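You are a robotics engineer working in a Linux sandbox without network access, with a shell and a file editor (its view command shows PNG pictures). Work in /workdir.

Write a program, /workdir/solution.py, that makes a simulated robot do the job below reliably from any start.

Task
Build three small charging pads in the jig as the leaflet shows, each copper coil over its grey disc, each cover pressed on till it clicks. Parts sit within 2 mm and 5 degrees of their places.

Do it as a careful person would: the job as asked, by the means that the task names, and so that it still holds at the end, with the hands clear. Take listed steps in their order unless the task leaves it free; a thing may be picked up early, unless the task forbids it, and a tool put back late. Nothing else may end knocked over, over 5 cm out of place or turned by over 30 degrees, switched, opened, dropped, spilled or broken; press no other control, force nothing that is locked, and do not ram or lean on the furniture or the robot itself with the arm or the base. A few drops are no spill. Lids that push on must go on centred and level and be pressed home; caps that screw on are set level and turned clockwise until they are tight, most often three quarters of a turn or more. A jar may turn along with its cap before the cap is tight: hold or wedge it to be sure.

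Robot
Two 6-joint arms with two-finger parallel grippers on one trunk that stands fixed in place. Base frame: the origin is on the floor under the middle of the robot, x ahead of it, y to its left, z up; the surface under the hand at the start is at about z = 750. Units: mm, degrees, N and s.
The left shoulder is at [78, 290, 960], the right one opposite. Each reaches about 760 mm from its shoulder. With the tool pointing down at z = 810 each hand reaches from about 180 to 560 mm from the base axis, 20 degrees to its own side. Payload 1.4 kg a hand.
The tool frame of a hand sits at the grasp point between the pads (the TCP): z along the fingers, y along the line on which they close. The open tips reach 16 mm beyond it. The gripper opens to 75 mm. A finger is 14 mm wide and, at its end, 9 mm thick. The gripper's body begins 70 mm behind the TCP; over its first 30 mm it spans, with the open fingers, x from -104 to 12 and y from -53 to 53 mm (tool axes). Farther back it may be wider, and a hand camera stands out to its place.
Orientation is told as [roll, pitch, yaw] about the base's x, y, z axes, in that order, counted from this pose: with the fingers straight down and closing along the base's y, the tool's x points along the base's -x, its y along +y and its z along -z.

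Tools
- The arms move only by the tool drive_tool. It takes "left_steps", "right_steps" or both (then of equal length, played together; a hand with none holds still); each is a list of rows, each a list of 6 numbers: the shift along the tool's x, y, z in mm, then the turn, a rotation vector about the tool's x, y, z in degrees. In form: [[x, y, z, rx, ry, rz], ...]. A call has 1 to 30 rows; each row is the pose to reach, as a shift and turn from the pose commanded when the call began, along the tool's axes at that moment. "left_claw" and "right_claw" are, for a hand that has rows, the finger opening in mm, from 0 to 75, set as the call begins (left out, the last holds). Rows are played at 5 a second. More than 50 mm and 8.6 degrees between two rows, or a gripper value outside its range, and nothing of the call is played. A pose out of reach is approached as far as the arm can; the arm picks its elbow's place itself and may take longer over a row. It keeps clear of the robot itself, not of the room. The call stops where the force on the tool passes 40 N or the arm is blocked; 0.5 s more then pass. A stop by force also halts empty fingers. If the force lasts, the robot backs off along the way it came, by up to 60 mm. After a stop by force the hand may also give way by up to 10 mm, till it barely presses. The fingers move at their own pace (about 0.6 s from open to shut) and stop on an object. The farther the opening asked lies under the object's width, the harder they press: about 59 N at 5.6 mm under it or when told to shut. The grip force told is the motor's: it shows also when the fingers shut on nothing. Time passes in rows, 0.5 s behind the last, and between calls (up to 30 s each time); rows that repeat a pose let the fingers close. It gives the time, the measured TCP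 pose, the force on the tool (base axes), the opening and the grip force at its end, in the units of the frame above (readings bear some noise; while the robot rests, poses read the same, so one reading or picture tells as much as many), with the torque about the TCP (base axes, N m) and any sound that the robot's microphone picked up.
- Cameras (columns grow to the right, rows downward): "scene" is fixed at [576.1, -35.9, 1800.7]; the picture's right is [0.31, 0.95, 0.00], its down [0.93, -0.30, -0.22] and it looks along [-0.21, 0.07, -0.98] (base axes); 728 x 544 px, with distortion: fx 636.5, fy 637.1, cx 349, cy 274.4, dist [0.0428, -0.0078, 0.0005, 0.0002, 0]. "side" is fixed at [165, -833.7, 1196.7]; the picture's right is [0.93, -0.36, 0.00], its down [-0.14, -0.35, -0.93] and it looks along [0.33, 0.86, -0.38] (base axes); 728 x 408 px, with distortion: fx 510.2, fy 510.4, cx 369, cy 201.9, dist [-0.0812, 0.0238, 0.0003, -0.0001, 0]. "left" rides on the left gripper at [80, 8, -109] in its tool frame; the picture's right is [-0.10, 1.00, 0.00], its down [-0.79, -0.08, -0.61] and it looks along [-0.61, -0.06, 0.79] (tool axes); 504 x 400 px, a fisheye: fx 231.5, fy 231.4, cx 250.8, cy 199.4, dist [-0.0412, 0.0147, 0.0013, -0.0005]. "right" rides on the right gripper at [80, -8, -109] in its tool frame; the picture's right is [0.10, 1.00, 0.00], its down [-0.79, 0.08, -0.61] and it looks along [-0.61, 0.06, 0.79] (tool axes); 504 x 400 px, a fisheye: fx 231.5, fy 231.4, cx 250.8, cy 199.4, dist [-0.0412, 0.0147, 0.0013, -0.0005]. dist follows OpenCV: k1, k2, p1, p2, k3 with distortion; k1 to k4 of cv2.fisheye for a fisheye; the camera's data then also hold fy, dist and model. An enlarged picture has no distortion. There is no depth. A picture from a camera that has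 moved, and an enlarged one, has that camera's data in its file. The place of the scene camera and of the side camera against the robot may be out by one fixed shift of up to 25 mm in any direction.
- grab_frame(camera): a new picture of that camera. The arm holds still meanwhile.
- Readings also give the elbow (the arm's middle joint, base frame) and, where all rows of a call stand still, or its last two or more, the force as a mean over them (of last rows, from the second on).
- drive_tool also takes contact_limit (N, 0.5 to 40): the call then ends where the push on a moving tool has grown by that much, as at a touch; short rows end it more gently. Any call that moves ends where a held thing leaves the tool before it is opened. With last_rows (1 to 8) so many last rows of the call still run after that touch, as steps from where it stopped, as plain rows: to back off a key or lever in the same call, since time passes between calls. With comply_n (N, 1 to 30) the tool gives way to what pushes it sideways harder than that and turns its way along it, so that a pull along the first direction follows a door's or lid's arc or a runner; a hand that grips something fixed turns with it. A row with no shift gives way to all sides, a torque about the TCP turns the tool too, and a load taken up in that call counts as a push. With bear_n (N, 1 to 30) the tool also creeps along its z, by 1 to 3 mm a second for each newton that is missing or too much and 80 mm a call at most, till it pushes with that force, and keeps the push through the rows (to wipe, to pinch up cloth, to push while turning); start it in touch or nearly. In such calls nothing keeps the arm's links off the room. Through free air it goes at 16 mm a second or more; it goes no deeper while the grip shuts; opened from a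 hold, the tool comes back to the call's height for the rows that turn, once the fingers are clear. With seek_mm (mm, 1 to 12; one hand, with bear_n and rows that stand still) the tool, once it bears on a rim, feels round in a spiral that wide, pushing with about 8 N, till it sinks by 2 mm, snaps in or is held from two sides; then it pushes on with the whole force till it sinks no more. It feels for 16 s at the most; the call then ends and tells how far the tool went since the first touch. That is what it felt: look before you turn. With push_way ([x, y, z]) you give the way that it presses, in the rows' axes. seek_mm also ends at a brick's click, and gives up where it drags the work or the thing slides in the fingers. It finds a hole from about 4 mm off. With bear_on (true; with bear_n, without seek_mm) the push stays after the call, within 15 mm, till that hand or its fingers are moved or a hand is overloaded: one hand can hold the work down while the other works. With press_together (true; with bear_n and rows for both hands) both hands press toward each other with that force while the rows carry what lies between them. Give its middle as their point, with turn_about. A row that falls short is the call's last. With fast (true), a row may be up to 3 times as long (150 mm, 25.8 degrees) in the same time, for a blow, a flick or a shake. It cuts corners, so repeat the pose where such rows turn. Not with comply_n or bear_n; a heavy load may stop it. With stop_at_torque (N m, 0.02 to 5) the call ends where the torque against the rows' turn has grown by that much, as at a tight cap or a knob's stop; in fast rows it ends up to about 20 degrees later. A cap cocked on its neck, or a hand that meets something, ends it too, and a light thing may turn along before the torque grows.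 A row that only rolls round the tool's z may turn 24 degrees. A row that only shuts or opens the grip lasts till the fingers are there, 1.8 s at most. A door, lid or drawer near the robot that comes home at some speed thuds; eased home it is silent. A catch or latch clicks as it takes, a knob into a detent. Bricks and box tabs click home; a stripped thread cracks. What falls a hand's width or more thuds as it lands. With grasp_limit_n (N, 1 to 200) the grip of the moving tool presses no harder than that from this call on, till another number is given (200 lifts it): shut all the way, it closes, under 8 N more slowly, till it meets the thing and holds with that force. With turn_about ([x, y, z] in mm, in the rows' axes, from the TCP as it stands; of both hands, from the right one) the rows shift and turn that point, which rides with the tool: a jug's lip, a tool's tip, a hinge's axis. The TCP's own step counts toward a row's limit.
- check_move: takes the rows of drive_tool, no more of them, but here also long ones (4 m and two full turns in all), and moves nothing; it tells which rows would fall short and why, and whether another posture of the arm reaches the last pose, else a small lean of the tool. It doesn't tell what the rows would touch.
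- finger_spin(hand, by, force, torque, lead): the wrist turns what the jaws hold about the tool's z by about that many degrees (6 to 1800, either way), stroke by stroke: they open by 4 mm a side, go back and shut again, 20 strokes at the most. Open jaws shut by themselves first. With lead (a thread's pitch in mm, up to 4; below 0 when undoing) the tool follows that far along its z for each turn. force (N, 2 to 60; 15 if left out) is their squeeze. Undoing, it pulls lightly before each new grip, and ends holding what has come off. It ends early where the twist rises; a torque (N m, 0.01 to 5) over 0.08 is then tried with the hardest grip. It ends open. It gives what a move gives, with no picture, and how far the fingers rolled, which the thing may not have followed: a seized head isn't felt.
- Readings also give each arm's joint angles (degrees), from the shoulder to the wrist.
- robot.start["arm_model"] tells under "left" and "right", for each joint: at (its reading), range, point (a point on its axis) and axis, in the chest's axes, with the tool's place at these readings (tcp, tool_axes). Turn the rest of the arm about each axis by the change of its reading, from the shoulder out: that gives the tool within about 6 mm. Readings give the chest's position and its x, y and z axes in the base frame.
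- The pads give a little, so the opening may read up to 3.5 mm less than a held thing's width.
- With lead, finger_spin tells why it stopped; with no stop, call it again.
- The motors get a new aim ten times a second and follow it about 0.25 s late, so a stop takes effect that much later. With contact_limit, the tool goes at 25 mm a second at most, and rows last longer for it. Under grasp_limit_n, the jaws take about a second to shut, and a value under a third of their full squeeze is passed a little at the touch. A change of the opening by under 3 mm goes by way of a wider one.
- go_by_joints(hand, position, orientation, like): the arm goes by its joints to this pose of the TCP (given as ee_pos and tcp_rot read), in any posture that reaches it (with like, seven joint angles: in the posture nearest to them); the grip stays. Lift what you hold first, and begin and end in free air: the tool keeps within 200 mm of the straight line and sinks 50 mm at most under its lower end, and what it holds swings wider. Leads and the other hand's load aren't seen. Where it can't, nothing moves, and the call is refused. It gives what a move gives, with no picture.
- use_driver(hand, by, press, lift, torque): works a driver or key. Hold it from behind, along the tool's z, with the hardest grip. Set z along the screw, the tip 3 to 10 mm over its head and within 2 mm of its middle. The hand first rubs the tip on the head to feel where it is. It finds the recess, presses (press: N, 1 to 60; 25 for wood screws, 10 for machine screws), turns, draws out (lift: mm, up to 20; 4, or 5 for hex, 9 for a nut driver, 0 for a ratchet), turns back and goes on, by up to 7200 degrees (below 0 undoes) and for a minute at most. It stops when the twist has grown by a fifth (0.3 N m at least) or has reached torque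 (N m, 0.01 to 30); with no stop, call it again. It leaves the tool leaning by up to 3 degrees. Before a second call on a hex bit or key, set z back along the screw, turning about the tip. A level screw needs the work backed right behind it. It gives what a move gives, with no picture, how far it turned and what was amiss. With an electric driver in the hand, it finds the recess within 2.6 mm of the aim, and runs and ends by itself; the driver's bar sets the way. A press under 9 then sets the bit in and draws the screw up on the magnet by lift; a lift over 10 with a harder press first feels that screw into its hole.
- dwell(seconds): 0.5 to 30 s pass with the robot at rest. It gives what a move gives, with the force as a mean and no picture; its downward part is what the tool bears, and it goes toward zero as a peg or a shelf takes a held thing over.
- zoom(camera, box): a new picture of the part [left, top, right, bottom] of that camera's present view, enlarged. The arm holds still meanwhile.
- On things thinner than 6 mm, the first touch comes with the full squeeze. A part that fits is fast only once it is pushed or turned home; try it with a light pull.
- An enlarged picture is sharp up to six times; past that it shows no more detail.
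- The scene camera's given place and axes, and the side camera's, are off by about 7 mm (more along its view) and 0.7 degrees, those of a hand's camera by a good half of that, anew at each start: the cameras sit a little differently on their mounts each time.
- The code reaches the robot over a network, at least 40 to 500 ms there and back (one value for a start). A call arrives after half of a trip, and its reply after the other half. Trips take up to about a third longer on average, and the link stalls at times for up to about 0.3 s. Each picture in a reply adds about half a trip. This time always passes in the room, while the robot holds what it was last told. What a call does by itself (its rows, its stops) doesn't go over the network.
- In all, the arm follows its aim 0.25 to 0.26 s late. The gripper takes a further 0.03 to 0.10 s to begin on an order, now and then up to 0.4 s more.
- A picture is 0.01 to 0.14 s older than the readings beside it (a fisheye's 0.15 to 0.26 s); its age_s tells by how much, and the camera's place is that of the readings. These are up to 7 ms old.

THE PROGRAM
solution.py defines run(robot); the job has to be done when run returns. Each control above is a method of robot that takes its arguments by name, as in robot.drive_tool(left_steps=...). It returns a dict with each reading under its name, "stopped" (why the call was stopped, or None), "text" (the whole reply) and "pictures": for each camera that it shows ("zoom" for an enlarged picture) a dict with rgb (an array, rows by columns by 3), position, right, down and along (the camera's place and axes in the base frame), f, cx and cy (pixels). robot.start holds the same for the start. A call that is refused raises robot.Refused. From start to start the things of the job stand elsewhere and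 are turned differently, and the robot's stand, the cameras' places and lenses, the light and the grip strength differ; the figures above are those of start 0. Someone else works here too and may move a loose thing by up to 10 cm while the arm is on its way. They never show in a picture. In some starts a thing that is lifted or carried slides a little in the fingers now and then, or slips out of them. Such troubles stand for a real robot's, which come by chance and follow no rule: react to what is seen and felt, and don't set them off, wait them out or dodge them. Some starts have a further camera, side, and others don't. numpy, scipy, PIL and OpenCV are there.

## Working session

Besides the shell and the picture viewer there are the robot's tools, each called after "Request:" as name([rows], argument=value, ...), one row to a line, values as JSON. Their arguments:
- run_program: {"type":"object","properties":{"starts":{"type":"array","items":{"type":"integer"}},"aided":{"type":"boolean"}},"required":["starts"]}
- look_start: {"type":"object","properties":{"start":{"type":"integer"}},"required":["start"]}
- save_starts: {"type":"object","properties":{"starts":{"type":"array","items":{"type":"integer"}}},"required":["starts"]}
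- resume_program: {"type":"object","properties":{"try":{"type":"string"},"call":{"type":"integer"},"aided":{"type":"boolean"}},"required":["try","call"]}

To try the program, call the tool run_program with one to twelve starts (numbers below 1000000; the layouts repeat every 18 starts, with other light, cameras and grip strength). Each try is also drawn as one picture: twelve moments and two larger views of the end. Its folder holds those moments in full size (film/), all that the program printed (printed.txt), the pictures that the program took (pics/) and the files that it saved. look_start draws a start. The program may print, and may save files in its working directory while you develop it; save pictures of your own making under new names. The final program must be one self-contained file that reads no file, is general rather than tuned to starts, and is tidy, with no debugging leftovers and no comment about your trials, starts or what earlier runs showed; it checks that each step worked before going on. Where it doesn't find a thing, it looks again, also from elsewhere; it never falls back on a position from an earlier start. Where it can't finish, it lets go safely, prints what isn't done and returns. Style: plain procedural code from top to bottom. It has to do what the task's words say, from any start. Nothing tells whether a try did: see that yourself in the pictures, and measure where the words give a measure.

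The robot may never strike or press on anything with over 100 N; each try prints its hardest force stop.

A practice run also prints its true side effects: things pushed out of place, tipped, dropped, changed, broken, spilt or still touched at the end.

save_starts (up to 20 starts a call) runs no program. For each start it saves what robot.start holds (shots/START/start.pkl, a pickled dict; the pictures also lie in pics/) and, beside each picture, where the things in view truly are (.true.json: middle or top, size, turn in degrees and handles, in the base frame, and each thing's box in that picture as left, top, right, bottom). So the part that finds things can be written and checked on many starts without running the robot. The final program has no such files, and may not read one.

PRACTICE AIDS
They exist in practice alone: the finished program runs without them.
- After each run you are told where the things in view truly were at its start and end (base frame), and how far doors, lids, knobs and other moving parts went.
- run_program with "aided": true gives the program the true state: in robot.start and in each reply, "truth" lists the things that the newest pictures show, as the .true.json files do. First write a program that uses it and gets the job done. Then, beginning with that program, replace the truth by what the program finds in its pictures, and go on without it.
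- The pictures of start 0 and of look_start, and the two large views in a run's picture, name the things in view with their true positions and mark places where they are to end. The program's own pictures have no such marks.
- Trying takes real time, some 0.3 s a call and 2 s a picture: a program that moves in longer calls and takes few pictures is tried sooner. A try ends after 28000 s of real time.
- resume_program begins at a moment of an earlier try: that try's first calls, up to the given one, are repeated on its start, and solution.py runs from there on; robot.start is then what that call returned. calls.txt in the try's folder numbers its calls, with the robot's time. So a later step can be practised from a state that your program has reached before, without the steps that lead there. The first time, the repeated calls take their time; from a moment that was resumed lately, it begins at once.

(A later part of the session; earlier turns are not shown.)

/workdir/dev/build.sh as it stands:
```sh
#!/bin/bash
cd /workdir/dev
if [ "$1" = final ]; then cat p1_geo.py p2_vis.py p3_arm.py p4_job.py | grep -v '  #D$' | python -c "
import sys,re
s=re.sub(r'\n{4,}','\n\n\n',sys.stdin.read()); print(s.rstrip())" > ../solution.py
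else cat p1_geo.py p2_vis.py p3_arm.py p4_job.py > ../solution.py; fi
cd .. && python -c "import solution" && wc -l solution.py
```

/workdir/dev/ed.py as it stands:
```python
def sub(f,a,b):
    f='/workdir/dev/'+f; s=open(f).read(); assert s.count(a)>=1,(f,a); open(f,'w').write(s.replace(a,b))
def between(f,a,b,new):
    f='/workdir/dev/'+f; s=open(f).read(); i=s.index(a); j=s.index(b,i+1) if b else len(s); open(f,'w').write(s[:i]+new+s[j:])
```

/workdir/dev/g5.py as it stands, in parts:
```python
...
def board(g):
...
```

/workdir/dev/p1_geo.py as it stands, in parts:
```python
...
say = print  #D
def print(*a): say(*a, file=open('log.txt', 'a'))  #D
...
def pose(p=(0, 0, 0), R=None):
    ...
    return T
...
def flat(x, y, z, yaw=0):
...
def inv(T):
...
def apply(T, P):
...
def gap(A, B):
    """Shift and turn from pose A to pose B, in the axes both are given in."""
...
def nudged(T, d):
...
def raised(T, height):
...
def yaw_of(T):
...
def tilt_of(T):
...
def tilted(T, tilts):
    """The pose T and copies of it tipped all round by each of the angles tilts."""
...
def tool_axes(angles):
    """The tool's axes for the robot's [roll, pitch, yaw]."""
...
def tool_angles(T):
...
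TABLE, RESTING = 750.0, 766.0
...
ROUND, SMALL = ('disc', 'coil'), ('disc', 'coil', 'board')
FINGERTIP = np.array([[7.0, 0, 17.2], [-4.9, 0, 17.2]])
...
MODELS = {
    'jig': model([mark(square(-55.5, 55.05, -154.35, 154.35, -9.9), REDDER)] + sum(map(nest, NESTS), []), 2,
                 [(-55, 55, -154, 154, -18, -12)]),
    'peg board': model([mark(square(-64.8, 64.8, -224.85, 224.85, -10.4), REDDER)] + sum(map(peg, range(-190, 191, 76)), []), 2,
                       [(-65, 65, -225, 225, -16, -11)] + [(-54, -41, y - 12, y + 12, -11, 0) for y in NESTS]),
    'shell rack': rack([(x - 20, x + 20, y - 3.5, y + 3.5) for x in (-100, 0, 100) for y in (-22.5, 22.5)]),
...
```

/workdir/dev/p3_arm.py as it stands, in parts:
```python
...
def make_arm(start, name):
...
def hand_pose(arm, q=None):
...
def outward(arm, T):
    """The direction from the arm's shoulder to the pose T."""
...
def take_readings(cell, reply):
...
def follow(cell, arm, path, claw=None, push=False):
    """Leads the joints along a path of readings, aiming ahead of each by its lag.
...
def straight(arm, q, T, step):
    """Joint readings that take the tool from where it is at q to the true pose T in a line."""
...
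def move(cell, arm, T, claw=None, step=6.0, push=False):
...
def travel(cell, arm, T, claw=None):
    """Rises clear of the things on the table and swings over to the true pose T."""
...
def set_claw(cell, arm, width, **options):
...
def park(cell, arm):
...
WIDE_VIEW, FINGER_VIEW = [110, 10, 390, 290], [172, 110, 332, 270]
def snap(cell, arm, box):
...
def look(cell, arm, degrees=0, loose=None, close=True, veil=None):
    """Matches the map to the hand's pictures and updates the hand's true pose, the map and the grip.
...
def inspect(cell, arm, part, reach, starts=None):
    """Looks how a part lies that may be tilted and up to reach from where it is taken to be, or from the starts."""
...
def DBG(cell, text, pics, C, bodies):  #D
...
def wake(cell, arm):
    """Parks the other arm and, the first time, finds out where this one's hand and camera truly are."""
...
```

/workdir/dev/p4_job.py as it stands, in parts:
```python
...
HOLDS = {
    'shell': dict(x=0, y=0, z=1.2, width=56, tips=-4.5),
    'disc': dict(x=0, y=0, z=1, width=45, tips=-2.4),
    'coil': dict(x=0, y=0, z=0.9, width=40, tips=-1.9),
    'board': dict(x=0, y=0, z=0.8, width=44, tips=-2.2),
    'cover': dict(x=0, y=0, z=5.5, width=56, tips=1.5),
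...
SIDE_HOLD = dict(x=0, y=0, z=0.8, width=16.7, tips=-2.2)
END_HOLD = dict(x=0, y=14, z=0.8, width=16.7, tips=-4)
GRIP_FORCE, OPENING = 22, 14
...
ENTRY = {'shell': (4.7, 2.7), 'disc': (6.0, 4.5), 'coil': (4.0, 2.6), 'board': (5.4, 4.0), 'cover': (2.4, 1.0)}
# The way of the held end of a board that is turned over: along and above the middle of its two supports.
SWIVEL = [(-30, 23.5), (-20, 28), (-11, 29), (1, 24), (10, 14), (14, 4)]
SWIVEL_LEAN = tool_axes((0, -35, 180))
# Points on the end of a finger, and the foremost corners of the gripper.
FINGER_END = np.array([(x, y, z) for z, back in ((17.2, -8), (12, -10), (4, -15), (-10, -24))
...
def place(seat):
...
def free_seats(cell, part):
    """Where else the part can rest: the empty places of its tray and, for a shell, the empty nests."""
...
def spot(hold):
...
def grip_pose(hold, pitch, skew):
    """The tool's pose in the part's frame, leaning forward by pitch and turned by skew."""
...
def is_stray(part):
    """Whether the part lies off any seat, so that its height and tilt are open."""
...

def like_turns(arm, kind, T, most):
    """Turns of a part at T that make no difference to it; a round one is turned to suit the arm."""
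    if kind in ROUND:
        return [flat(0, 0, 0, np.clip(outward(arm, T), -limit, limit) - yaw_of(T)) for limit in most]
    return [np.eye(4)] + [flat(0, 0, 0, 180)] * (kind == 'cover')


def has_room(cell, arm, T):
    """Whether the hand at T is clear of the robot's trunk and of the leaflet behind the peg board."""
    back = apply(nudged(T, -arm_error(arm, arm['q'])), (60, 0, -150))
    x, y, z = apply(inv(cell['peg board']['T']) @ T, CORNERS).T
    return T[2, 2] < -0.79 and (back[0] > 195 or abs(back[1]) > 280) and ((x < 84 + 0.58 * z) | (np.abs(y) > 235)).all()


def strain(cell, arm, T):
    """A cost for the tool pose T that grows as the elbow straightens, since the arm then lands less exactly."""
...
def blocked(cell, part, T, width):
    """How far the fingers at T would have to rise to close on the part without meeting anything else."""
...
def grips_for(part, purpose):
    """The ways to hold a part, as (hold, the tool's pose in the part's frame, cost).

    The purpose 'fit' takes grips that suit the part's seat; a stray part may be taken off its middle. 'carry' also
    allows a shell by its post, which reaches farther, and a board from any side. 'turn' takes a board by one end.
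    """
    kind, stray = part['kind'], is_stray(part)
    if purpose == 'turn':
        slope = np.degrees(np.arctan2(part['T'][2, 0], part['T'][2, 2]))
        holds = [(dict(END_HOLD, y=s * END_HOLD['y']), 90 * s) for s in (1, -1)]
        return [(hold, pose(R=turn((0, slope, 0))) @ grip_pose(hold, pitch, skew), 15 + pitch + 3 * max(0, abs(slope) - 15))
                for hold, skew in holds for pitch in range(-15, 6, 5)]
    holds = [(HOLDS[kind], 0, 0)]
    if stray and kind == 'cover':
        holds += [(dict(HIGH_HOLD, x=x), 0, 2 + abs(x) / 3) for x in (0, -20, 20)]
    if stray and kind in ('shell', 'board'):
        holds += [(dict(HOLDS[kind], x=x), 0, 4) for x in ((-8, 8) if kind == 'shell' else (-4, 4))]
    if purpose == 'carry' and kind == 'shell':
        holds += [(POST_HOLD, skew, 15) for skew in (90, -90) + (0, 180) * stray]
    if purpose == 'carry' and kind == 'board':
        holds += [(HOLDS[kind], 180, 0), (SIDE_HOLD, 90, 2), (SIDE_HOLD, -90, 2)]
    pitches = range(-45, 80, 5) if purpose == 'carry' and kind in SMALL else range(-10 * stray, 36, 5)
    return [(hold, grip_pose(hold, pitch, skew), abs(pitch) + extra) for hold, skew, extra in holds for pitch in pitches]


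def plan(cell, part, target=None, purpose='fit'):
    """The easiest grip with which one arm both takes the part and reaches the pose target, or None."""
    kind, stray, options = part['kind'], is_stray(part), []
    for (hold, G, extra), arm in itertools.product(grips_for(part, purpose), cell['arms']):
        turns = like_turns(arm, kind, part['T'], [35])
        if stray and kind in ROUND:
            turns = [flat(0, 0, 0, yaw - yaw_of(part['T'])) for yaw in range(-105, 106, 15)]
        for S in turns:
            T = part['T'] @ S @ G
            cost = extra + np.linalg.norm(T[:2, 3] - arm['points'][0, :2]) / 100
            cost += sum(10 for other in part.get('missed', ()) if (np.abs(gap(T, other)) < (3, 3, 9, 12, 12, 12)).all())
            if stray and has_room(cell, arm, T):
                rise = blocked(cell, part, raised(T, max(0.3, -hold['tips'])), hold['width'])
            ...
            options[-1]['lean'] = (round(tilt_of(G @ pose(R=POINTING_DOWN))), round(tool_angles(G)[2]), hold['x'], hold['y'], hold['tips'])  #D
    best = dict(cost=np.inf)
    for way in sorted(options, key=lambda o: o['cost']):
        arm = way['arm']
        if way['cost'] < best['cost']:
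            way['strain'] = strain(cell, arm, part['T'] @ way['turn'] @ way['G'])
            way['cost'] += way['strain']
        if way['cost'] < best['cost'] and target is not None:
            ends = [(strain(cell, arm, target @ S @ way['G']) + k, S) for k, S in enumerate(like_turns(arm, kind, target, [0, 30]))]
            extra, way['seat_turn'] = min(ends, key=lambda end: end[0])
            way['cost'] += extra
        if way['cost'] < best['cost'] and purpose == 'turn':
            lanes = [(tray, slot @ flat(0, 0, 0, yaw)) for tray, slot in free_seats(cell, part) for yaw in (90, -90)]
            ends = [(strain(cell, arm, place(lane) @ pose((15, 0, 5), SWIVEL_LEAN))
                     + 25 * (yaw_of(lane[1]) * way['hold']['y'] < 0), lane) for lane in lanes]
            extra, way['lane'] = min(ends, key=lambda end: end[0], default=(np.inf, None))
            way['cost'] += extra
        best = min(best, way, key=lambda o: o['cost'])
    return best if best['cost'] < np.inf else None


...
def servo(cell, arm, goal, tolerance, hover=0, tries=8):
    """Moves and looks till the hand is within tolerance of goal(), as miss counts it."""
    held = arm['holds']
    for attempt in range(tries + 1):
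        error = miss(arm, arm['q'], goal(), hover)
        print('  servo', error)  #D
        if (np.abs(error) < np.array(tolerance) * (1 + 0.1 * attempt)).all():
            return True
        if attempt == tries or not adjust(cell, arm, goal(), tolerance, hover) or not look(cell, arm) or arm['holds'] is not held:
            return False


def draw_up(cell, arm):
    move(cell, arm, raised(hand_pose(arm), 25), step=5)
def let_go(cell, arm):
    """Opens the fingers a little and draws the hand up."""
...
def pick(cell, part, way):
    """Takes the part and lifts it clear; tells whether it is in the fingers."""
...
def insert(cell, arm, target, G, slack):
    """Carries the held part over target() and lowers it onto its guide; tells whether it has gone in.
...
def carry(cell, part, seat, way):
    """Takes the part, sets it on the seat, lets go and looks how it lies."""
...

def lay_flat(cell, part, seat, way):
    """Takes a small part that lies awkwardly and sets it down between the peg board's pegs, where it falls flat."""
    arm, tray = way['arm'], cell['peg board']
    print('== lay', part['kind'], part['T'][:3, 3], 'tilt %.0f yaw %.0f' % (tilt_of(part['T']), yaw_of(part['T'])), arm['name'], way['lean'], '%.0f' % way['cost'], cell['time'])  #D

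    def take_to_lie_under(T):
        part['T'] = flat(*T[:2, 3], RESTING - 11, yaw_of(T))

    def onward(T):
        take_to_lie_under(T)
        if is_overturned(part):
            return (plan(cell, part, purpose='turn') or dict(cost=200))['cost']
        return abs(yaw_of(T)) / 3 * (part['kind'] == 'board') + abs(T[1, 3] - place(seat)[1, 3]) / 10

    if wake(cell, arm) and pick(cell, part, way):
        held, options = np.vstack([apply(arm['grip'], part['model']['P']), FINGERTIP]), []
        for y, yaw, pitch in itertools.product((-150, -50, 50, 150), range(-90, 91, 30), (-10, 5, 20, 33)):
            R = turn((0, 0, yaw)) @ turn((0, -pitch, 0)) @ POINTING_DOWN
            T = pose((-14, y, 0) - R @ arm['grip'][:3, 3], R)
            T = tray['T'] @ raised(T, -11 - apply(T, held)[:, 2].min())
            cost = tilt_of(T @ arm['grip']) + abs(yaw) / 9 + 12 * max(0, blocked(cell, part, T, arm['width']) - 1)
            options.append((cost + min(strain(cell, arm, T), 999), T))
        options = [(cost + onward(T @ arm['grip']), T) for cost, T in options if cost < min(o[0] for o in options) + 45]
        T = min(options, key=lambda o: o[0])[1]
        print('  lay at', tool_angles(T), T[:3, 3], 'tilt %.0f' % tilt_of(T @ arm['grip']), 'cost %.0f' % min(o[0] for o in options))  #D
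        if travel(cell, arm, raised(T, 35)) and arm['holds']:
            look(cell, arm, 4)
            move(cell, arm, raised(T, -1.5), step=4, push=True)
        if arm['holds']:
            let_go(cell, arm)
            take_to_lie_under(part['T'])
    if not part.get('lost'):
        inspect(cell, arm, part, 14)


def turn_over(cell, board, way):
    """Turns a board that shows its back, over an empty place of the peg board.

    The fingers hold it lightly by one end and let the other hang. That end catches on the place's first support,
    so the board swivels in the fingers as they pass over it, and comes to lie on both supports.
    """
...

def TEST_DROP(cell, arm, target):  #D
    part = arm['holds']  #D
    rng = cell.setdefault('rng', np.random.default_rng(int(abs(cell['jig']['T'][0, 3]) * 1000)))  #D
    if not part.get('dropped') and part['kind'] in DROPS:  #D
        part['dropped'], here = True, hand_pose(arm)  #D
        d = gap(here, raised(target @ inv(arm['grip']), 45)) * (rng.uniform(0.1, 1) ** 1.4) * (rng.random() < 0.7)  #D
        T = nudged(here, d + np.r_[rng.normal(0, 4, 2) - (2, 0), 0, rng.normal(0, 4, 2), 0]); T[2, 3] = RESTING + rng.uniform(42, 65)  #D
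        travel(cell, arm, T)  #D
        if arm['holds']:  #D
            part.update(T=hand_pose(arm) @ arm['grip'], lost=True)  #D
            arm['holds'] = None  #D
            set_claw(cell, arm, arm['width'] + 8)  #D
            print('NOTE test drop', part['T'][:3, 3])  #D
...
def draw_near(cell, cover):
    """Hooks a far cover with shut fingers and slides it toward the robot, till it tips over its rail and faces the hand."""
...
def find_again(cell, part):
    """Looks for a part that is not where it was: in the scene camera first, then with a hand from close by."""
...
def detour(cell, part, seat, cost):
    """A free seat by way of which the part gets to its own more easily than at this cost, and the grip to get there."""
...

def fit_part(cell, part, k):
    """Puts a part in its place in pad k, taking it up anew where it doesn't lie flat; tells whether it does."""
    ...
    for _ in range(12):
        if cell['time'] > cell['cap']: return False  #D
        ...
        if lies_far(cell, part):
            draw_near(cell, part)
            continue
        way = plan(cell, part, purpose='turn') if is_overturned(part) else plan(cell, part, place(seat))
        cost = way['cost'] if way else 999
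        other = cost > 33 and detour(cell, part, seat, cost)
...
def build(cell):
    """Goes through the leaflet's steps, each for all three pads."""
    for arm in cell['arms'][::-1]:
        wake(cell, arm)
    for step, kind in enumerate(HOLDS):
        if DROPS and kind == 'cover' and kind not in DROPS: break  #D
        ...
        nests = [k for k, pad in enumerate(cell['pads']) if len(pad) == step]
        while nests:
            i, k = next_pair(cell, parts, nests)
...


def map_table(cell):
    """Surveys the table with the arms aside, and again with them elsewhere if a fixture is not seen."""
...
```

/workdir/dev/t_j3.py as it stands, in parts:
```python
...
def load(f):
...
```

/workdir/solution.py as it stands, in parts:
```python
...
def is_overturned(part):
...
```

```bash
cd /workdir; grep -n -B3 -A12 '  start \[' runs/030_start0/log.txt | cut -c1-200 | head -40; grep -n -A8 '  start \[' runs/030_start4/log.txt | cut -c1-200 | head -60; python - <<'E'
import pickle,glob
for s in (0,1,4,9):
    print(s,[f[-7:-4] for f in sorted(glob.glob(f'/workdir/runs/030_start{s}/look*.pkl')) if pickle.load(open(f,'rb'))['text']=='swept'])
E
```

```text
40-      true circuit board [449, 56, 775] yaw 91.0 tilt 51
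41-  look 12 l 0.55 0.58 off [-0.22 -0.46  0.15 -0.09  0.03 -0.2 ] pe:0.65/230 di:0.57/103 di:0.57/111 co:0.37/105 co:0.44/161 bo:0.60/24 bo:0.54/90 ji:0.57/679 co:0.60/34 he:0.57/414
42-  servo [-1.12 -0.4   0.17 -0.24 -0.19  0.46]
43:  start [-38.91   0.37  19.63 -15.04   0.31  -7.32]
44-   move 100.8s dq [-6.43 -1.33  6.31 -1.45 -1.29 -6.9 ] miss [ 0.3  -1.51 -0.93  0.31 -4.38  0.43] [  2.84 -16.15  19.49]
45-  swept 16.6 [ 0.5 -0.6  5.3]
46-      true circuit board [450, 77, 777] yaw -91.0 tilt 100
47-   move 102.9s dq [0. 0. 0. 0. 0. 0.] miss [ 0.03 -0.12  0.12 -0.16 -0.49  0.09] [-0.5 -1.5  1.1]
48-   move 107.1s dq [ 0.   -2.78 -1.68  4.48  0.02  0.01] miss [-0.05 -0.05  0.36 -0.24 -0.04 -0.02] [-0.87  0.57 -1.03]
49-      true circuit board [450, 78, 777] yaw -90.0 tilt 103
50-  look 14 l 0.55 0.57 off [-0.75 -1.37  0.84 -0.08 -0.06 -0.03] pe:0.63/261 di:0.54/38 di:0.53/94 di:0.56/133 co:0.44/157 bo:0.53/203 bo:0.57/94 ji:0.55/793
51-  inspect [0.29 0.29 0.27 0.26 0.26 0.25 0.24 0.24 0.23 0.23 0.23] [  1.2  -15.18   0.25  -7.84  -6.8   -0.79] 
52-   move 112.0s dq [-0.   -3.02 -2.94  5.98  0.01  0.01] miss [-0.01 -0.37 -0.14  0.21 -0.01 -0.09] [ 0.67 -0.14  3.18]
53-   move 118.2s dq [-50.95 -22.77   5.01  33.07  37.65  34.32] miss [ 0.03 -0.35  0.08 -0.1   0.05 -0.12] [0.06 0.13 1.23]
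54-  tray peg board 0.52 [-0.39  0.04  0.    0.    0.    0.07]
55-  tray cover rack 0.75 [-0.02 -0.01  0.    0.    0.   -0.05]
43:  start [-39.78  -1.2   20.57 -15.78  -1.77  -6.26]
44-   move 119.1s dq [-7.21 -0.84  5.9  -0.75 -1.78 -7.98] miss [ 0.25 -1.74 -0.72  0.25 -4.38  0.7 ] [  1.89 -15.93  18.42]
45-  swept 16.8 [0.2 0.1 6.4]
46-      true circuit board [417, 93, 777] yaw -91.0 tilt 102
47-   move 121.9s dq [0. 0. 0. 0. 0. 0.] miss [ 0.03 -0.16  0.06 -0.11 -0.25  0.08] [ 0.  -1.   1.2]
48-   move 127.3s dq [-0.   -3.27 -1.66  4.94  0.01 -0.  ] miss [-0.04  0.19  0.16 -0.29 -0.03  0.01] [-0.21  0.27 -1.71]
49-      true circuit board [416, 99, 767] yaw -83.0 tilt 166
50-  look 14 l 0.55 0.57 off [-0.74 -1.82  0.83 -0.2  -0.06 -0.13] pe:0.65/286 di:0.48/60 di:0.58/96 di:0.62/147 co:0.46/141 bo:0.58/186 bo:0.54/92 ji:0.52/635
51-  inspect [0.55 0.46 0.39 0.23 0.19 0.19 0.14 0.1 ] [  -0.2    -3.07    1.63   20.94   -1.26 -172.11] BACK
--
117:  start [-37.97  -0.81  21.57 -15.49  -0.62  -6.55]
118-NOTE slipped board 0.6 279.2 [384.7   76.74 802.6 ]
119-STOPPED stopped in row 11 (left hand): the held thing left the tool; the commanded pose is now the measured one
120-   jump miss [ 0.01  0.01 -0.01 -0.    0.    0.01]
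121-   move 280.4s dq [-7.35 -0.67  6.32 -1.78 -1.83 -7.83] miss [ 5.2  -1.47 -3.95  2.33  1.03  6.09] [ -0.73 -37.96  23.67]
122-  swept 0.6 [-1.5  1.  -0.3]
123-   move 283.3s dq [-0.01 -6.01 -4.62 10.65  0.01 -0.03] miss [-0.15 -0.32  0.47 -0.08 -0.06 -0.15] [-1.14  1.54  0.06]
124-   move 289.9s dq [-54.04 -16.8   -4.17  36.98  31.81  30.88] miss [ 0.01 -0.12 -0.05  0.13 -0.03 -0.11] [-0.2  -0.17  0.8 ]
125-  tray peg board 0.56 [-0.33  0.61  0.    0.    0.    0.11]
--
211:  start [-39.6    0.58  19.   -15.07   0.29  -7.35]
212-NOTE slipped board 0.5 463.2 [383.65  79.96 804.16]
213-STOPPED stopped in row 15 (left hand): the held thing left the tool; the commanded pose is now the measured one
214-   jump miss [ 0. -0.  0. -0.  0.  0.]
215-   move 464.2s dq [-7.4  -0.95  5.84 -0.9  -1.79 -8.26] miss [ 4.11 -1.84 -3.43  3.12  0.31  5.05] [ -2.54 -30.85  24.05]
216-  swept 0.5 [ 1.8 -0.2  0.1]
217-   move 467.3s dq [-0.03 -5.84 -4.46 10.32  0.03 -0.04] miss [-0.08  0.21 -0.2   0.02 -0.06 -0.08] [ 0.91  0.05 -0.45]
218-   move 473.9s dq [-53.4  -17.52  -3.25  36.36  32.47  31.34] miss [-0.   -0.27  0.16 -0.06 -0.03 -0.12] [-0.39 -0.21  0.54]
219-  tray peg board 0.50 [-0.42 -0.03  0.   -0.   -0.    0.12]
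0 ['013']
1 ['014', '041']
4 ['013']
9 ['038', '069']
```

```bash
cd /workdir; python - <<'E'
import pickle,re
f=open('runs/030_start4/moves.pkl','rb'); M=[]
while True:
    try: M.append(pickle.load(f))
    except EOFError: break
for i,m in enumerate(M):
    if m['opt'].get('grasp_limit_n')==8:
        for k in (i-1,i,i+1,i+2): 
            t=M[k]['text']; print(k,M[k]['opt'],re.findall(r'(time: \S+|left_gripper_\w+: \S+)',t),M[k]['w'].round(2))
E
python dev/show.py 030_start4 3 1.0 12 13r 38 2>&1 | tail -1; grep -n -e '== ' -e 'grip vs' -e 'closed' -e 'look.*he:' runs/030_start4/log.txt | cut -c1-150 | head -50
```

```text
16 {} ['time: 105.9', 'left_gripper_width: 16.6', 'left_gripper_force: 17.6'] [ 0.2   0.4   0.    0.   -0.03  0.01]
17 {'grasp_limit_n': 8, 'left_claw': 0.0} ['time: 109.9', 'left_gripper_width: 16.8', 'left_gripper_force: 7.6'] [ 0.1  -1.   -1.3  -0.03 -0.04  0.  ]
18 {} ['time: 116.8', 'left_gripper_width: 16.8', 'left_gripper_force: 7.7'] [-1.4  -1.6   8.8  -0.02  0.16  0.04]
19 {} ['time: 119.1', 'left_gripper_width: 16.8', 'left_gripper_force: 7.6'] [ 0.2   0.1   6.4  -0.16  0.2  -0.03]
47 {} ['time: 272.4', 'left_gripper_width: 16.5', 'left_gripper_force: 17.5'] [-2.4   0.2  -1.2  -0.04 -0.06  0.02]
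48 {'grasp_limit_n': 8, 'left_claw': 0.0} ['time: 276.3', 'left_gripper_width: 16.4', 'left_gripper_force: 8.1'] [-0.3   0.6  -0.7   0.01 -0.01  0.  ]
49 {} ['time: 279.2', 'left_gripper_width: 0.6', 'left_gripper_force: 0.1'] [-1.9   1.3  -0.8   0.   -0.02 -0.07]
50 {} ['time: 283.3', 'left_gripper_width: 0.6', 'left_gripper_force: 0.0'] [-3.7   0.1  -1.3  -0.03 -0.07 -0.02]
74 {} ['time: 455.5', 'left_gripper_width: 16.2', 'left_gripper_force: 18.2'] [ 1.3  -0.2   0.8   0.09  0.07  0.04]
75 {'grasp_limit_n': 8, 'left_claw': 0.0} ['time: 459.2', 'left_gripper_width: 16.5', 'left_gripper_force: 8.0'] [ 1.2  -0.7  -1.3   0.07  0.08  0.01]
76 {} ['time: 463.2', 'left_gripper_width: 0.5', 'left_gripper_force: 0.1'] [-1.6   1.7   0.4  -0.02 -0.02 -0.02]
77 {} ['time: 467.3', 'left_gripper_width: 0.5', 'left_gripper_force: 0.0'] [-1.9   0.8  -1.7   0.01 -0.03  0.03]
16:== turn [385.43  89.44 766.  ] tilt 0 yaw 0 left (15, 90, 0, 14, -4) 4 at [385.33  89.27] 90.0 51.9
26:  closed 16.6
29:  look 9 l 0.65 0.64 off [-0.27  0.12 -0.07  0.1   0.03  0.12] pe:0.73/220 di:0.54/55 di:0.55/116 di:0.57/92 co:0.55/156 bo:0.63/192 ji:0.69/652 he
30:  grip vs plan [ 0.26  0.08  1.32  1.01 -0.43  1.12] width 16.6 tips 3.09
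33:  look 10 l 0.55 0.59 off [-1.7  -1.53  0.83 -0.41  0.21 -0.24] pe:0.64/248 di:0.54/120 di:0.62/126 co:0.47/108 co:0.48/191 bo:0.61/56 ji:0.54/720 
37:  look 11 l 0.54 0.58 off [-0.13 -0.28 -0.1   0.02 -0.03  0.03] pe:0.63/241 di:0.54/117 di:0.61/117 co:0.42/102 co:0.45/176 bo:0.52/91 ji:0.54/645 
41:  look 12 l 0.54 0.58 off [ 0.16  0.62 -0.11 -0.03  0.05 -0.05] pe:0.65/237 di:0.56/120 di:0.59/119 co:0.38/102 co:0.43/174 bo:0.66/39 bo:0.54/91 j
63:  closed 43.2
66:  look 19 l 0.59 0.59 off [0.13 0.05 0.11 0.01 0.03 0.05] pe:0.72/282 di:0.59/73 di:0.50/154 di:0.53/70 co:0.51/60 co:0.54/69 bo:0.49/156 ji:0.66/4
67:  grip vs plan [-0.24  0.01 -1.72  0.53 -0.72  0.32] width 43.2 tips 4.19
86:== turn [393.21 137.8  758.47] tilt 11 yaw -14 left (19, 93, 0, 14, -4) 14 at [385.74  89.41] 90.0 209.6
101:  closed 16.5
104:  look 26 l 0.63 0.64 off [-0.18 -0.11  0.1   0.08 -0.12 -0.08] pe:0.73/257 di:0.49/92 di:0.55/117 di:0.59/93 co:0.51/67 bo:0.68/163 ji:0.69/387 s
105:  grip vs plan [-0.58 -0.02 -0.06 -0.28  0.96  0.04] width 16.5 tips 5.17
108:  look 27 l 0.55 0.60 off [-0.44 -0.62 -0.41  0.08  0.06  0.02] pe:0.64/242 di:0.56/115 di:0.61/122 co:0.46/105 co:0.48/183 bo:0.61/47 ji:0.55/721
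111:  look 28 l 0.54 0.59 off [-0.2  -0.31  0.25 -0.03 -0.04 -0.11] pe:0.64/246 di:0.50/15 di:0.55/112 di:0.61/126 co:0.41/101 co:0.43/177 bo:0.54/94 
115:  look 29 l 0.54 0.58 off [ 0.5   0.15  0.1  -0.03 -0.03  0.12] pe:0.64/239 di:0.47/15 di:0.56/113 di:0.59/118 co:0.39/101 co:0.44/173 bo:0.44/19 
136:== turn [382.06  47.69 759.54] tilt 13 yaw -180 left (16, 92, 0, 14, -4) 18 at [385.7  89.3] 90.0 314.8
151:  closed 16.2
154:  grip vs plan [ 1.39 -0.12 -0.01  0.34 -0.05  0.32] width 10.3 tips 5.27
170:== turn [382.59  48.32 759.54] tilt 13 yaw -178 left (16, 92, 0, 14, -4) 18 at [385.74  89.59] 90.0 389.9
191:  closed 16.6
198:  look 44 l 0.54 0.60 off [-1.12 -0.44 -0.79  0.   -0.03 -0.1 ] pe:0.79/220 di:0.52/68 di:0.56/104 di:0.51/106 co:0.53/110 bo:0.04/221 ji:0.65/639
199:  grip vs plan [ 0.93 -0.02  1.05  2.22 -0.67  1.15] width 16.6 tips 5.30
202:  look 45 l 0.54 0.60 off [ 0.07 -0.43  0.71 -0.04  0.03 -0.09] pe:0.63/234 di:0.54/122 di:0.60/119 co:0.46/107 co:0.48/182 bo:0.51/46 bo:0.42/26 
205:  look 46 l 0.53 0.57 off [ 0.32  0.57 -0.17  0.03 -0.04  0.06] pe:0.63/241 di:0.53/120 di:0.61/116 co:0.41/103 co:0.44/175 bo:0.55/85 ji:0.54/636
209:  look 47 l 0.52 0.57 off [-0.23 -0.05 -0.09 -0.01  0.01 -0.05] pe:0.63/235 di:0.55/120 di:0.59/111 co:0.38/103 co:0.43/168 bo:0.15/49 bo:0.53/83 
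230:== lay board [359.35  65.31 752.8 ] tilt 10 yaw 92 left (0, -90, 0, 0, -2.2) 11 497.9
242:  closed 16.1
245:  look 53 l 0.55 0.57 off [-0.08 -0.31 -0.53  0.04 -0.02 -0.04] pe:0.73/204 di:0.58/48 co:0.50/61 co:0.49/74 bo:0.06/217 bo:0.50/120 ji:0.64/847 s
246:  grip vs plan [-0.8   0.02 -2.22 -0.52  1.67  0.03] width 16.1 tips 4.69
250:  look 54 l 0.56 0.59 off [-0.42  0.9   0.38  0.04  0.14 -0.13] pe:0.77/254 di:0.60/76 di:0.54/74 di:0.43/125 co:0.55/36 co:0.62/98 bo:0.07/229 bo
257:== turn [386.12 -11.42 766.  ] tilt 0 yaw 0 right (0, 90, 0, 14, -4) 46 at [386.48  89.46] -90.0 564.1
```

```bash
cd /workdir/dev; cat > /tmp/e6.py <<'E'
import sys; sys.path.insert(0,'/workdir/dev')
from ed import *
P='p4_job.py'
between(P,"# The way of the held end","# Points on the end of a finger,",'''# The way of the held end of a board that is turned over, along and above the middle of its two supports.
SWIVEL_UP, SWIVEL_DOWN = [(-30, 23.5), (-20, 28), (-11, 29), (0, 28)], [(15, 16), (15, 3)]
SWIVEL_LEAN = tool_axes((0, -35, 180))
''')
between(P,"        if way['cost'] < best['cost'] and purpose == 'turn':","        best = min(best, way","")
between(P,"    if purpose == 'turn':\n        slope","    holds = [(HOLDS[kind], 0, 0)]",'''    if purpose == 'turn':
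        holds = [(dict(END_HOLD, y=s * END_HOLD['y']), 90 * s) for s in (1, -1)]
        return [(hold, grip_pose(hold, pitch, skew), 15 + pitch) for hold, skew in holds for pitch in range(-15, 1, 5)]
''')
sub(P,"END_HOLD = dict(x=0, y=14, z=0.8, width=16.7, tips=-4)","END_HOLD = dict(x=0, y=14, z=0.8, width=16.7, tips=-5)")
between(P,"def like_turns(","def has_room(",'''def like_turns(arm, part, T, most):
    """Turns of the part at T that make no difference to it; a round one is turned to suit the arm."""
    if part['kind'] in ROUND:
        return [flat(0, 0, 0, np.clip(outward(arm, T), -limit, limit) - yaw_of(T)) for limit in most]
    return [np.eye(4)] + [flat(0, 0, 0, 180)] * (part['kind'] == 'cover' or is_overturned(part))


''')
sub(P,"like_turns(arm, kind, part['T'], [35])","like_turns(arm, part, part['T'], [35])[:1 if kind == 'board' else 2]")
sub(P,"like_turns(arm, kind, target, [0, 30])","like_turns(arm, part, target, [0, 30])")
between(P,"def lay_flat(","def TEST_DROP(",'''def lay_flat(cell, part, seat, way):
    """Takes a small part that lies awkwardly and sets it down between the peg board's pegs, where it falls flat."""
    arm, tray = way['arm'], cell['peg board']
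    print('== lay', part['kind'], part['T'][:3, 3], 'tilt %.0f yaw %.0f' % (tilt_of(part['T']), yaw_of(part['T'])), arm['name'], way['lean'], '%.0f' % way['cost'], cell['time'])  #D
    if wake(cell, arm) and pick(cell, part, way):
        held, options = np.vstack([apply(arm['grip'], part['model']['P']), FINGERTIP]), []
        for y, yaw, pitch in itertools.product((-50, 50), range(-90, 91, 30), (-10, 5, 20, 33)):
            R = tool_axes((0, -pitch, yaw))
            T = pose((-14, y, 0) - R @ arm['grip'][:3, 3], R)
            T = tray['T'] @ raised(T, -11 - apply(T, held)[:, 2].min())
            twist = abs(yaw_of(T @ arm['grip'])) * (part['kind'] == 'board' and not is_overturned(part)) + abs(yaw) / 3
            cost = tilt_of(T @ arm['grip']) + twist / 3 + 12 * max(0, blocked(cell, part, T, arm['width']) - 1)
            options.append((cost + min(strain(cell, arm, T), 999) + abs(T[1, 3] - place(seat)[1, 3]) / 10, T))
        T = min(options, key=lambda o: o[0])[1]
        print('  lay at', tool_angles(T), T[:3, 3], 'tilt %.0f' % tilt_of(T @ arm['grip']), 'cost %.0f' % min(o[0] for o in options))  #D
        if travel(cell, arm, raised(T, 35)) and arm['holds']:
            look(cell, arm, 4)
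            move(cell, arm, raised(T, -1.5), step=4, push=True)
        if arm['holds']:
            let_go(cell, arm)
            part['T'] = flat(*part['T'][:2, 3], RESTING - 11, yaw_of(part['T']))
    if not part.get('lost'):
        inspect(cell, arm, part, 14)


def turn_over(cell, board, seat, way):
    """Turns a board over that lies on a pair of supports with its back up.

    The fingers hold it lightly by one end and let the other hang. That end catches on the first support,
    so the board swivels in the fingers as they pass over it, and comes to lie on the supports again.
    """
    arm, held_end = way['arm'], spot(way['hold'])
    heading = flat(0, 0, 0, -90 * np.sign(tool_angles(board['T'] @ way['G'])[2]))
    print('== turn', board['T'][:3, 3], 'tilt %.0f yaw %.0f' % (tilt_of(board['T']), yaw_of(board['T'])), arm['name'], way['lean'], '%.0f' % way['cost'], cell['time'])  #D

    def hinge_at(x, z):
        return place(seat) @ heading @ pose((x, 0, z) - SWIVEL_LEAN @ apply(arm['grip'], held_end), SWIVEL_LEAN)

    def start(height=0):
        x, _, z = SWIVEL_LEAN @ arm['grip'][:3, 1] * -np.sign(held_end[1]) * (22 + END_HOLD['y'])
        return hinge_at(-16 - x, height - 7 - z)

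    def sweep(points):
        path = [arm['q']]
        for x, z in points:
            path += straight(arm, path[-1], hinge_at(x, z), 2.5)
        follow(cell, arm, path[1:], push=True) if arm['holds'] else None
        print('  swept', points[-1], apply(inv(place(seat) @ heading) @ hand_pose(arm) @ arm['grip'], held_end), arm['width'], arm['force'])  #D
        DBG(cell, 'swept', [snap(cell, arm, WIDE_VIEW)], hand_pose(arm) @ arm['mount'], [])  #D
        return apply(inv(place(seat) @ heading) @ hand_pose(arm) @ arm['grip'], held_end)[0]

    if wake(cell, arm) and pick(cell, board, way):
        if travel(cell, arm, start(12)) and arm['holds'] and look(cell, arm, 4):
            servo(cell, arm, start, (2, 1.5, 1.5, 3, 3, 3))
        if arm['holds']:
            set_claw(cell, arm, 0, grasp_limit_n=4)
            sweep(SWIVEL_UP)
            any(sweep([(x, 26)]) > 3 for x in (9, 15, 21, 27))
            sweep(SWIVEL_DOWN)
        if arm['holds']:
            let_go(cell, arm)
            board.update(model=MODELS['board'], T=place(seat))
    if not board.get('lost'):
        inspect(cell, arm, board, 14, [S @ flat(0, 0, 0, yaw) for S in tilted(board['T'], [14]) for yaw in (0, 180)])


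''')
sub(P,'''def fit_part(cell, part, k):''','''def bring(cell, part, seat, purpose='fit'):
    """Takes the part to the seat, or to a place from which it gets there more easily; tells whether there is a way."""
    way = plan(cell, part, place(seat), purpose)
    cost = way['cost'] if way else 999
    other = cost > 33 and detour(cell, part, seat, cost)
    rough = cost > 50 and part['kind'] in SMALL and is_stray(part) and plan(cell, part, purpose='carry')
    if rough and rough['cost'] + 15 < cost:
        lay_flat(cell, part, seat, rough)
    elif other:
        carry(cell, part, *other)
        part['stops'] = part.get('stops', []) + [part['T']]
    elif way:
        carry(cell, part, seat, way)
    return bool(way or other or rough)


def right_board(cell, board):
    """Brings an overturned board onto the outermost free supports, or turns it there; tells whether there is a way."""
    seat = max(free_seats(cell, board), key=lambda s: abs(place(s)[1, 3]), default=None)
    if not seat:
        return False
    x, y, z = gap(place(seat), board['T'])[:3]
    if abs(x) > 5 or abs(y) > 9 or z < -3 or abs(board['T'][0, 1]) > 0.3:
        return bring(cell, board, seat, 'carry')
    way = plan(cell, board, purpose='turn')
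    if way:
        turn_over(cell, board, seat, way)
    return bool(way)


def fit_part(cell, part, k):''')
between(P,"            draw_near(cell, part)\n            continue\n        way = plan(cell, part, purpose='turn')","    return False\n\n\ndef next_pair",'''            draw_near(cell, part)
        elif not (right_board(cell, part) if is_overturned(part) else bring(cell, part, seat)):
            return False
''')
between(P,"    for step, kind in enumerate(HOLDS):","        while nests:",'''    for (step, kind), _ in itertools.product(enumerate(HOLDS), range(2)):
        if DROPS and kind == 'cover' and kind not in DROPS: break  #D
        parts = [b for b in cell['bodies'] if b['kind'] == kind and all(pad.get(kind) is not b for pad in cell['pads'])]
        nests = [k for k, pad in enumerate(cell['pads']) if len(pad) == step]
''')
sub(P,'''"""Goes through the leaflet's steps, each for all three pads."""''','''"""Goes through the leaflet's steps, each for all three pads, with a second round for what had to be put off."""''')
E
python /tmp/e6.py; cat > x5.py <<'E'



def run(robot):
    cell = dict(robot=robot, arms=[make_arm(robot.start, name) for name in ('left', 'right')], pads=[{}, {}, {}], snaps=0, loud=True, cap=1e9, shift=1e3)
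    take_readings(cell, robot.start)
    map_table(cell)
    for arm in cell['arms'][::-1]:
        wake(cell, arm)
    rng = np.random.default_rng(int(abs(cell['jig']['T'][0, 3]) * 1000))
    part = max([b for b in cell['bodies'] if b['kind'] == 'board'], key=lambda b: abs(b['T'][1, 3]))
    for phase in ('turn', 'drop', 'back', 'back', 'back', 'back', 'turn', 'back'):
        if part.get('lost') and not find_again(cell, part):
            say('not found'); break
        if phase == 'drop':
            way = plan(cell, part, purpose='carry')
            if way and pick(cell, part, way):
                arm = way['arm']
                T = nudged(hand_pose(arm), np.r_[rng.uniform(0, 25), -np.sign(part['T'][1, 3]) * rng.uniform(42, 55), 0, 0, 0, rng.uniform(-50, 50)]); T[2, 3] = RESTING + 22
                travel(cell, arm, raised(T, 20)); move(cell, arm, T)
                if arm['holds']:
                    let_go(cell, arm); part['lost'] = True
        elif is_overturned(part) != (phase == 'turn'):
            done = right_board(cell, part)
            say(phase, done, 'lost', part.get('lost'), 'overturned', is_overturned(part), cell['time'])
        if cell['time'] > 520: break
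    for arm in cell['arms']:
        park(cell, arm)
    say(cell['time'])


DROPS = ()
E
./build.sh;  cat p1_geo.py p2_vis.py p3_arm.py p4_job.py x5.py > ../solution.py; sed -n '/^def plan/,/^# ----/p' p4_job.py; sed -n '/^def fit_part/,/^def next_pair/p' p4_job.py
```

```text
1817 solution.py
def plan(cell, part, target=None, purpose='fit'):
    """The easiest grip with which one arm both takes the part and reaches the pose target, or None."""
    kind, stray, options = part['kind'], is_stray(part), []
    for (hold, G, extra), arm in itertools.product(grips_for(part, purpose), cell['arms']):
        turns = like_turns(arm, part, part['T'], [35])[:1 if kind == 'board' else 2]
        if stray and kind in ROUND:
            turns = [flat(0, 0, 0, yaw - yaw_of(part['T'])) for yaw in range(-105, 106, 15)]
        for S in turns:
            T = part['T'] @ S @ G
            cost = extra + np.linalg.norm(T[:2, 3] - arm['points'][0, :2]) / 100
            cost += sum(10 for other in part.get('missed', ()) if (np.abs(gap(T, other)) < (3, 3, 9, 12, 12, 12)).all())
            if stray and has_room(cell, arm, T):
                rise = blocked(cell, part, raised(T, max(0.3, -hold['tips'])), hold['width'])
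                cost += 12 * max(0, rise - 0.7) + 0.5 * tilt_of(T @ pose(R=POINTING_DOWN)) + abs(tool_angles(T)[2]) / 30
            options.append(dict(cost=cost, arm=arm, hold=hold, G=G, turn=S, seat_turn=np.eye(4)))
            options[-1]['lean'] = (round(tilt_of(G @ pose(R=POINTING_DOWN))), round(tool_angles(G)[2]), hold['x'], hold['y'], hold['tips'])  #D
    best = dict(cost=np.inf)
    for way in sorted(options, key=lambda o: o['cost']):
        arm = way['arm']
        if way['cost'] < best['cost']:
            way['strain'] = strain(cell, arm, part['T'] @ way['turn'] @ way['G'])
            way['cost'] += way['strain']
        if way['cost'] < best['cost'] and target is not None:
            ends = [(strain(cell, arm, target @ S @ way['G']) + k, S) for k, S in enumerate(like_turns(arm, part, target, [0, 30]))]
            extra, way['seat_turn'] = min(ends, key=lambda end: end[0])
            way['cost'] += extra
        best = min(best, way, key=lambda o: o['cost'])
    return best if best['cost'] < np.inf else None


# ---------------------------------------------------------------- taking and setting down
def fit_part(cell, part, k):
    """Puts a part in its place in pad k, taking it up anew where it doesn't lie flat; tells whether it does."""
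    seat, snaps, cover = seat_of(cell, part['kind'], k), cell['snaps'], part['kind'] == 'cover'
    for _ in range(12):
        if cell['time'] > cell['cap']: return False  #D
        if part.get('lost') and not find_again(cell, part):
            return False
        d = gap(place(seat), part['T'])
        if cover and cell['snaps'] == snaps and np.hypot(d[0], d[1]) < 2 + max(0, -d[2]) and d[2] < 3.5:
            press_cover(cell, k, part)
            if part['lost']:
                continue
        part['clicked'] = cell['snaps'] > snaps
        if (not cover or part['clicked'] or gap(place(seat), part['T'])[2] < 0.4) and lies_on(part, seat, 1 + 0.3 * part['clicked']):
            return True
        if is_stray(part):
            any(lies_on(part, other, 3 if other[0] is part['tray'] else 1) for other in free_seats(cell, part))
        if lies_far(cell, part):
            draw_near(cell, part)
        elif not (right_board(cell, part) if is_overturned(part) else bring(cell, part, seat)):
            return False
    return False


def next_pair(cell, parts, nests):
```

```bash
cd /workdir/dev; cat > /tmp/e7.py <<'E'
import sys; sys.path.insert(0,'/workdir/dev')
from ed import *
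P='p4_job.py'
between(P,"def like_turns(","def has_room(",'''def like_turns(arm, kind, T, most):
    """Turns of a part at T that make no difference to it; a round one is turned to suit the arm."""
    if kind in ROUND:
        return [flat(0, 0, 0, np.clip(outward(arm, T), -limit, limit) - yaw_of(T)) for limit in most]
    return [np.eye(4)] + [flat(0, 0, 0, 180)] * (kind == 'cover')


''')
sub(P,"like_turns(arm, part, part['T'], [35])[:1 if kind == 'board' else 2]","like_turns(arm, kind, part['T'], [35])")
sub(P,"like_turns(arm, part, target, [0, 30])","like_turns(arm, kind, target, [0, 30])")
sub(P,"        return bring(cell, board, seat, 'carry')","        return bring(cell, board, (seat[0], seat[1] @ flat(0, 0, 0, 180 * (abs(yaw_of(board['T'])) > 60))), 'carry')")
sub(P,"part['clicked'] = cell['snaps'] > snaps","part['clicked'] = cell['snaps'] > snaps or part.get('clicked', False)")
sub(P,"        follow(cell, arm, path[1:], push=True) if arm['holds'] else None\n","        if arm['holds']:\n            follow(cell, arm, path[1:], push=True)\n")
E
python /tmp/e7.py; ./build.sh;  cat p1_geo.py p2_vis.py p3_arm.py p4_job.py x5.py > ../solution.py
```

```text
1818 solution.py
```

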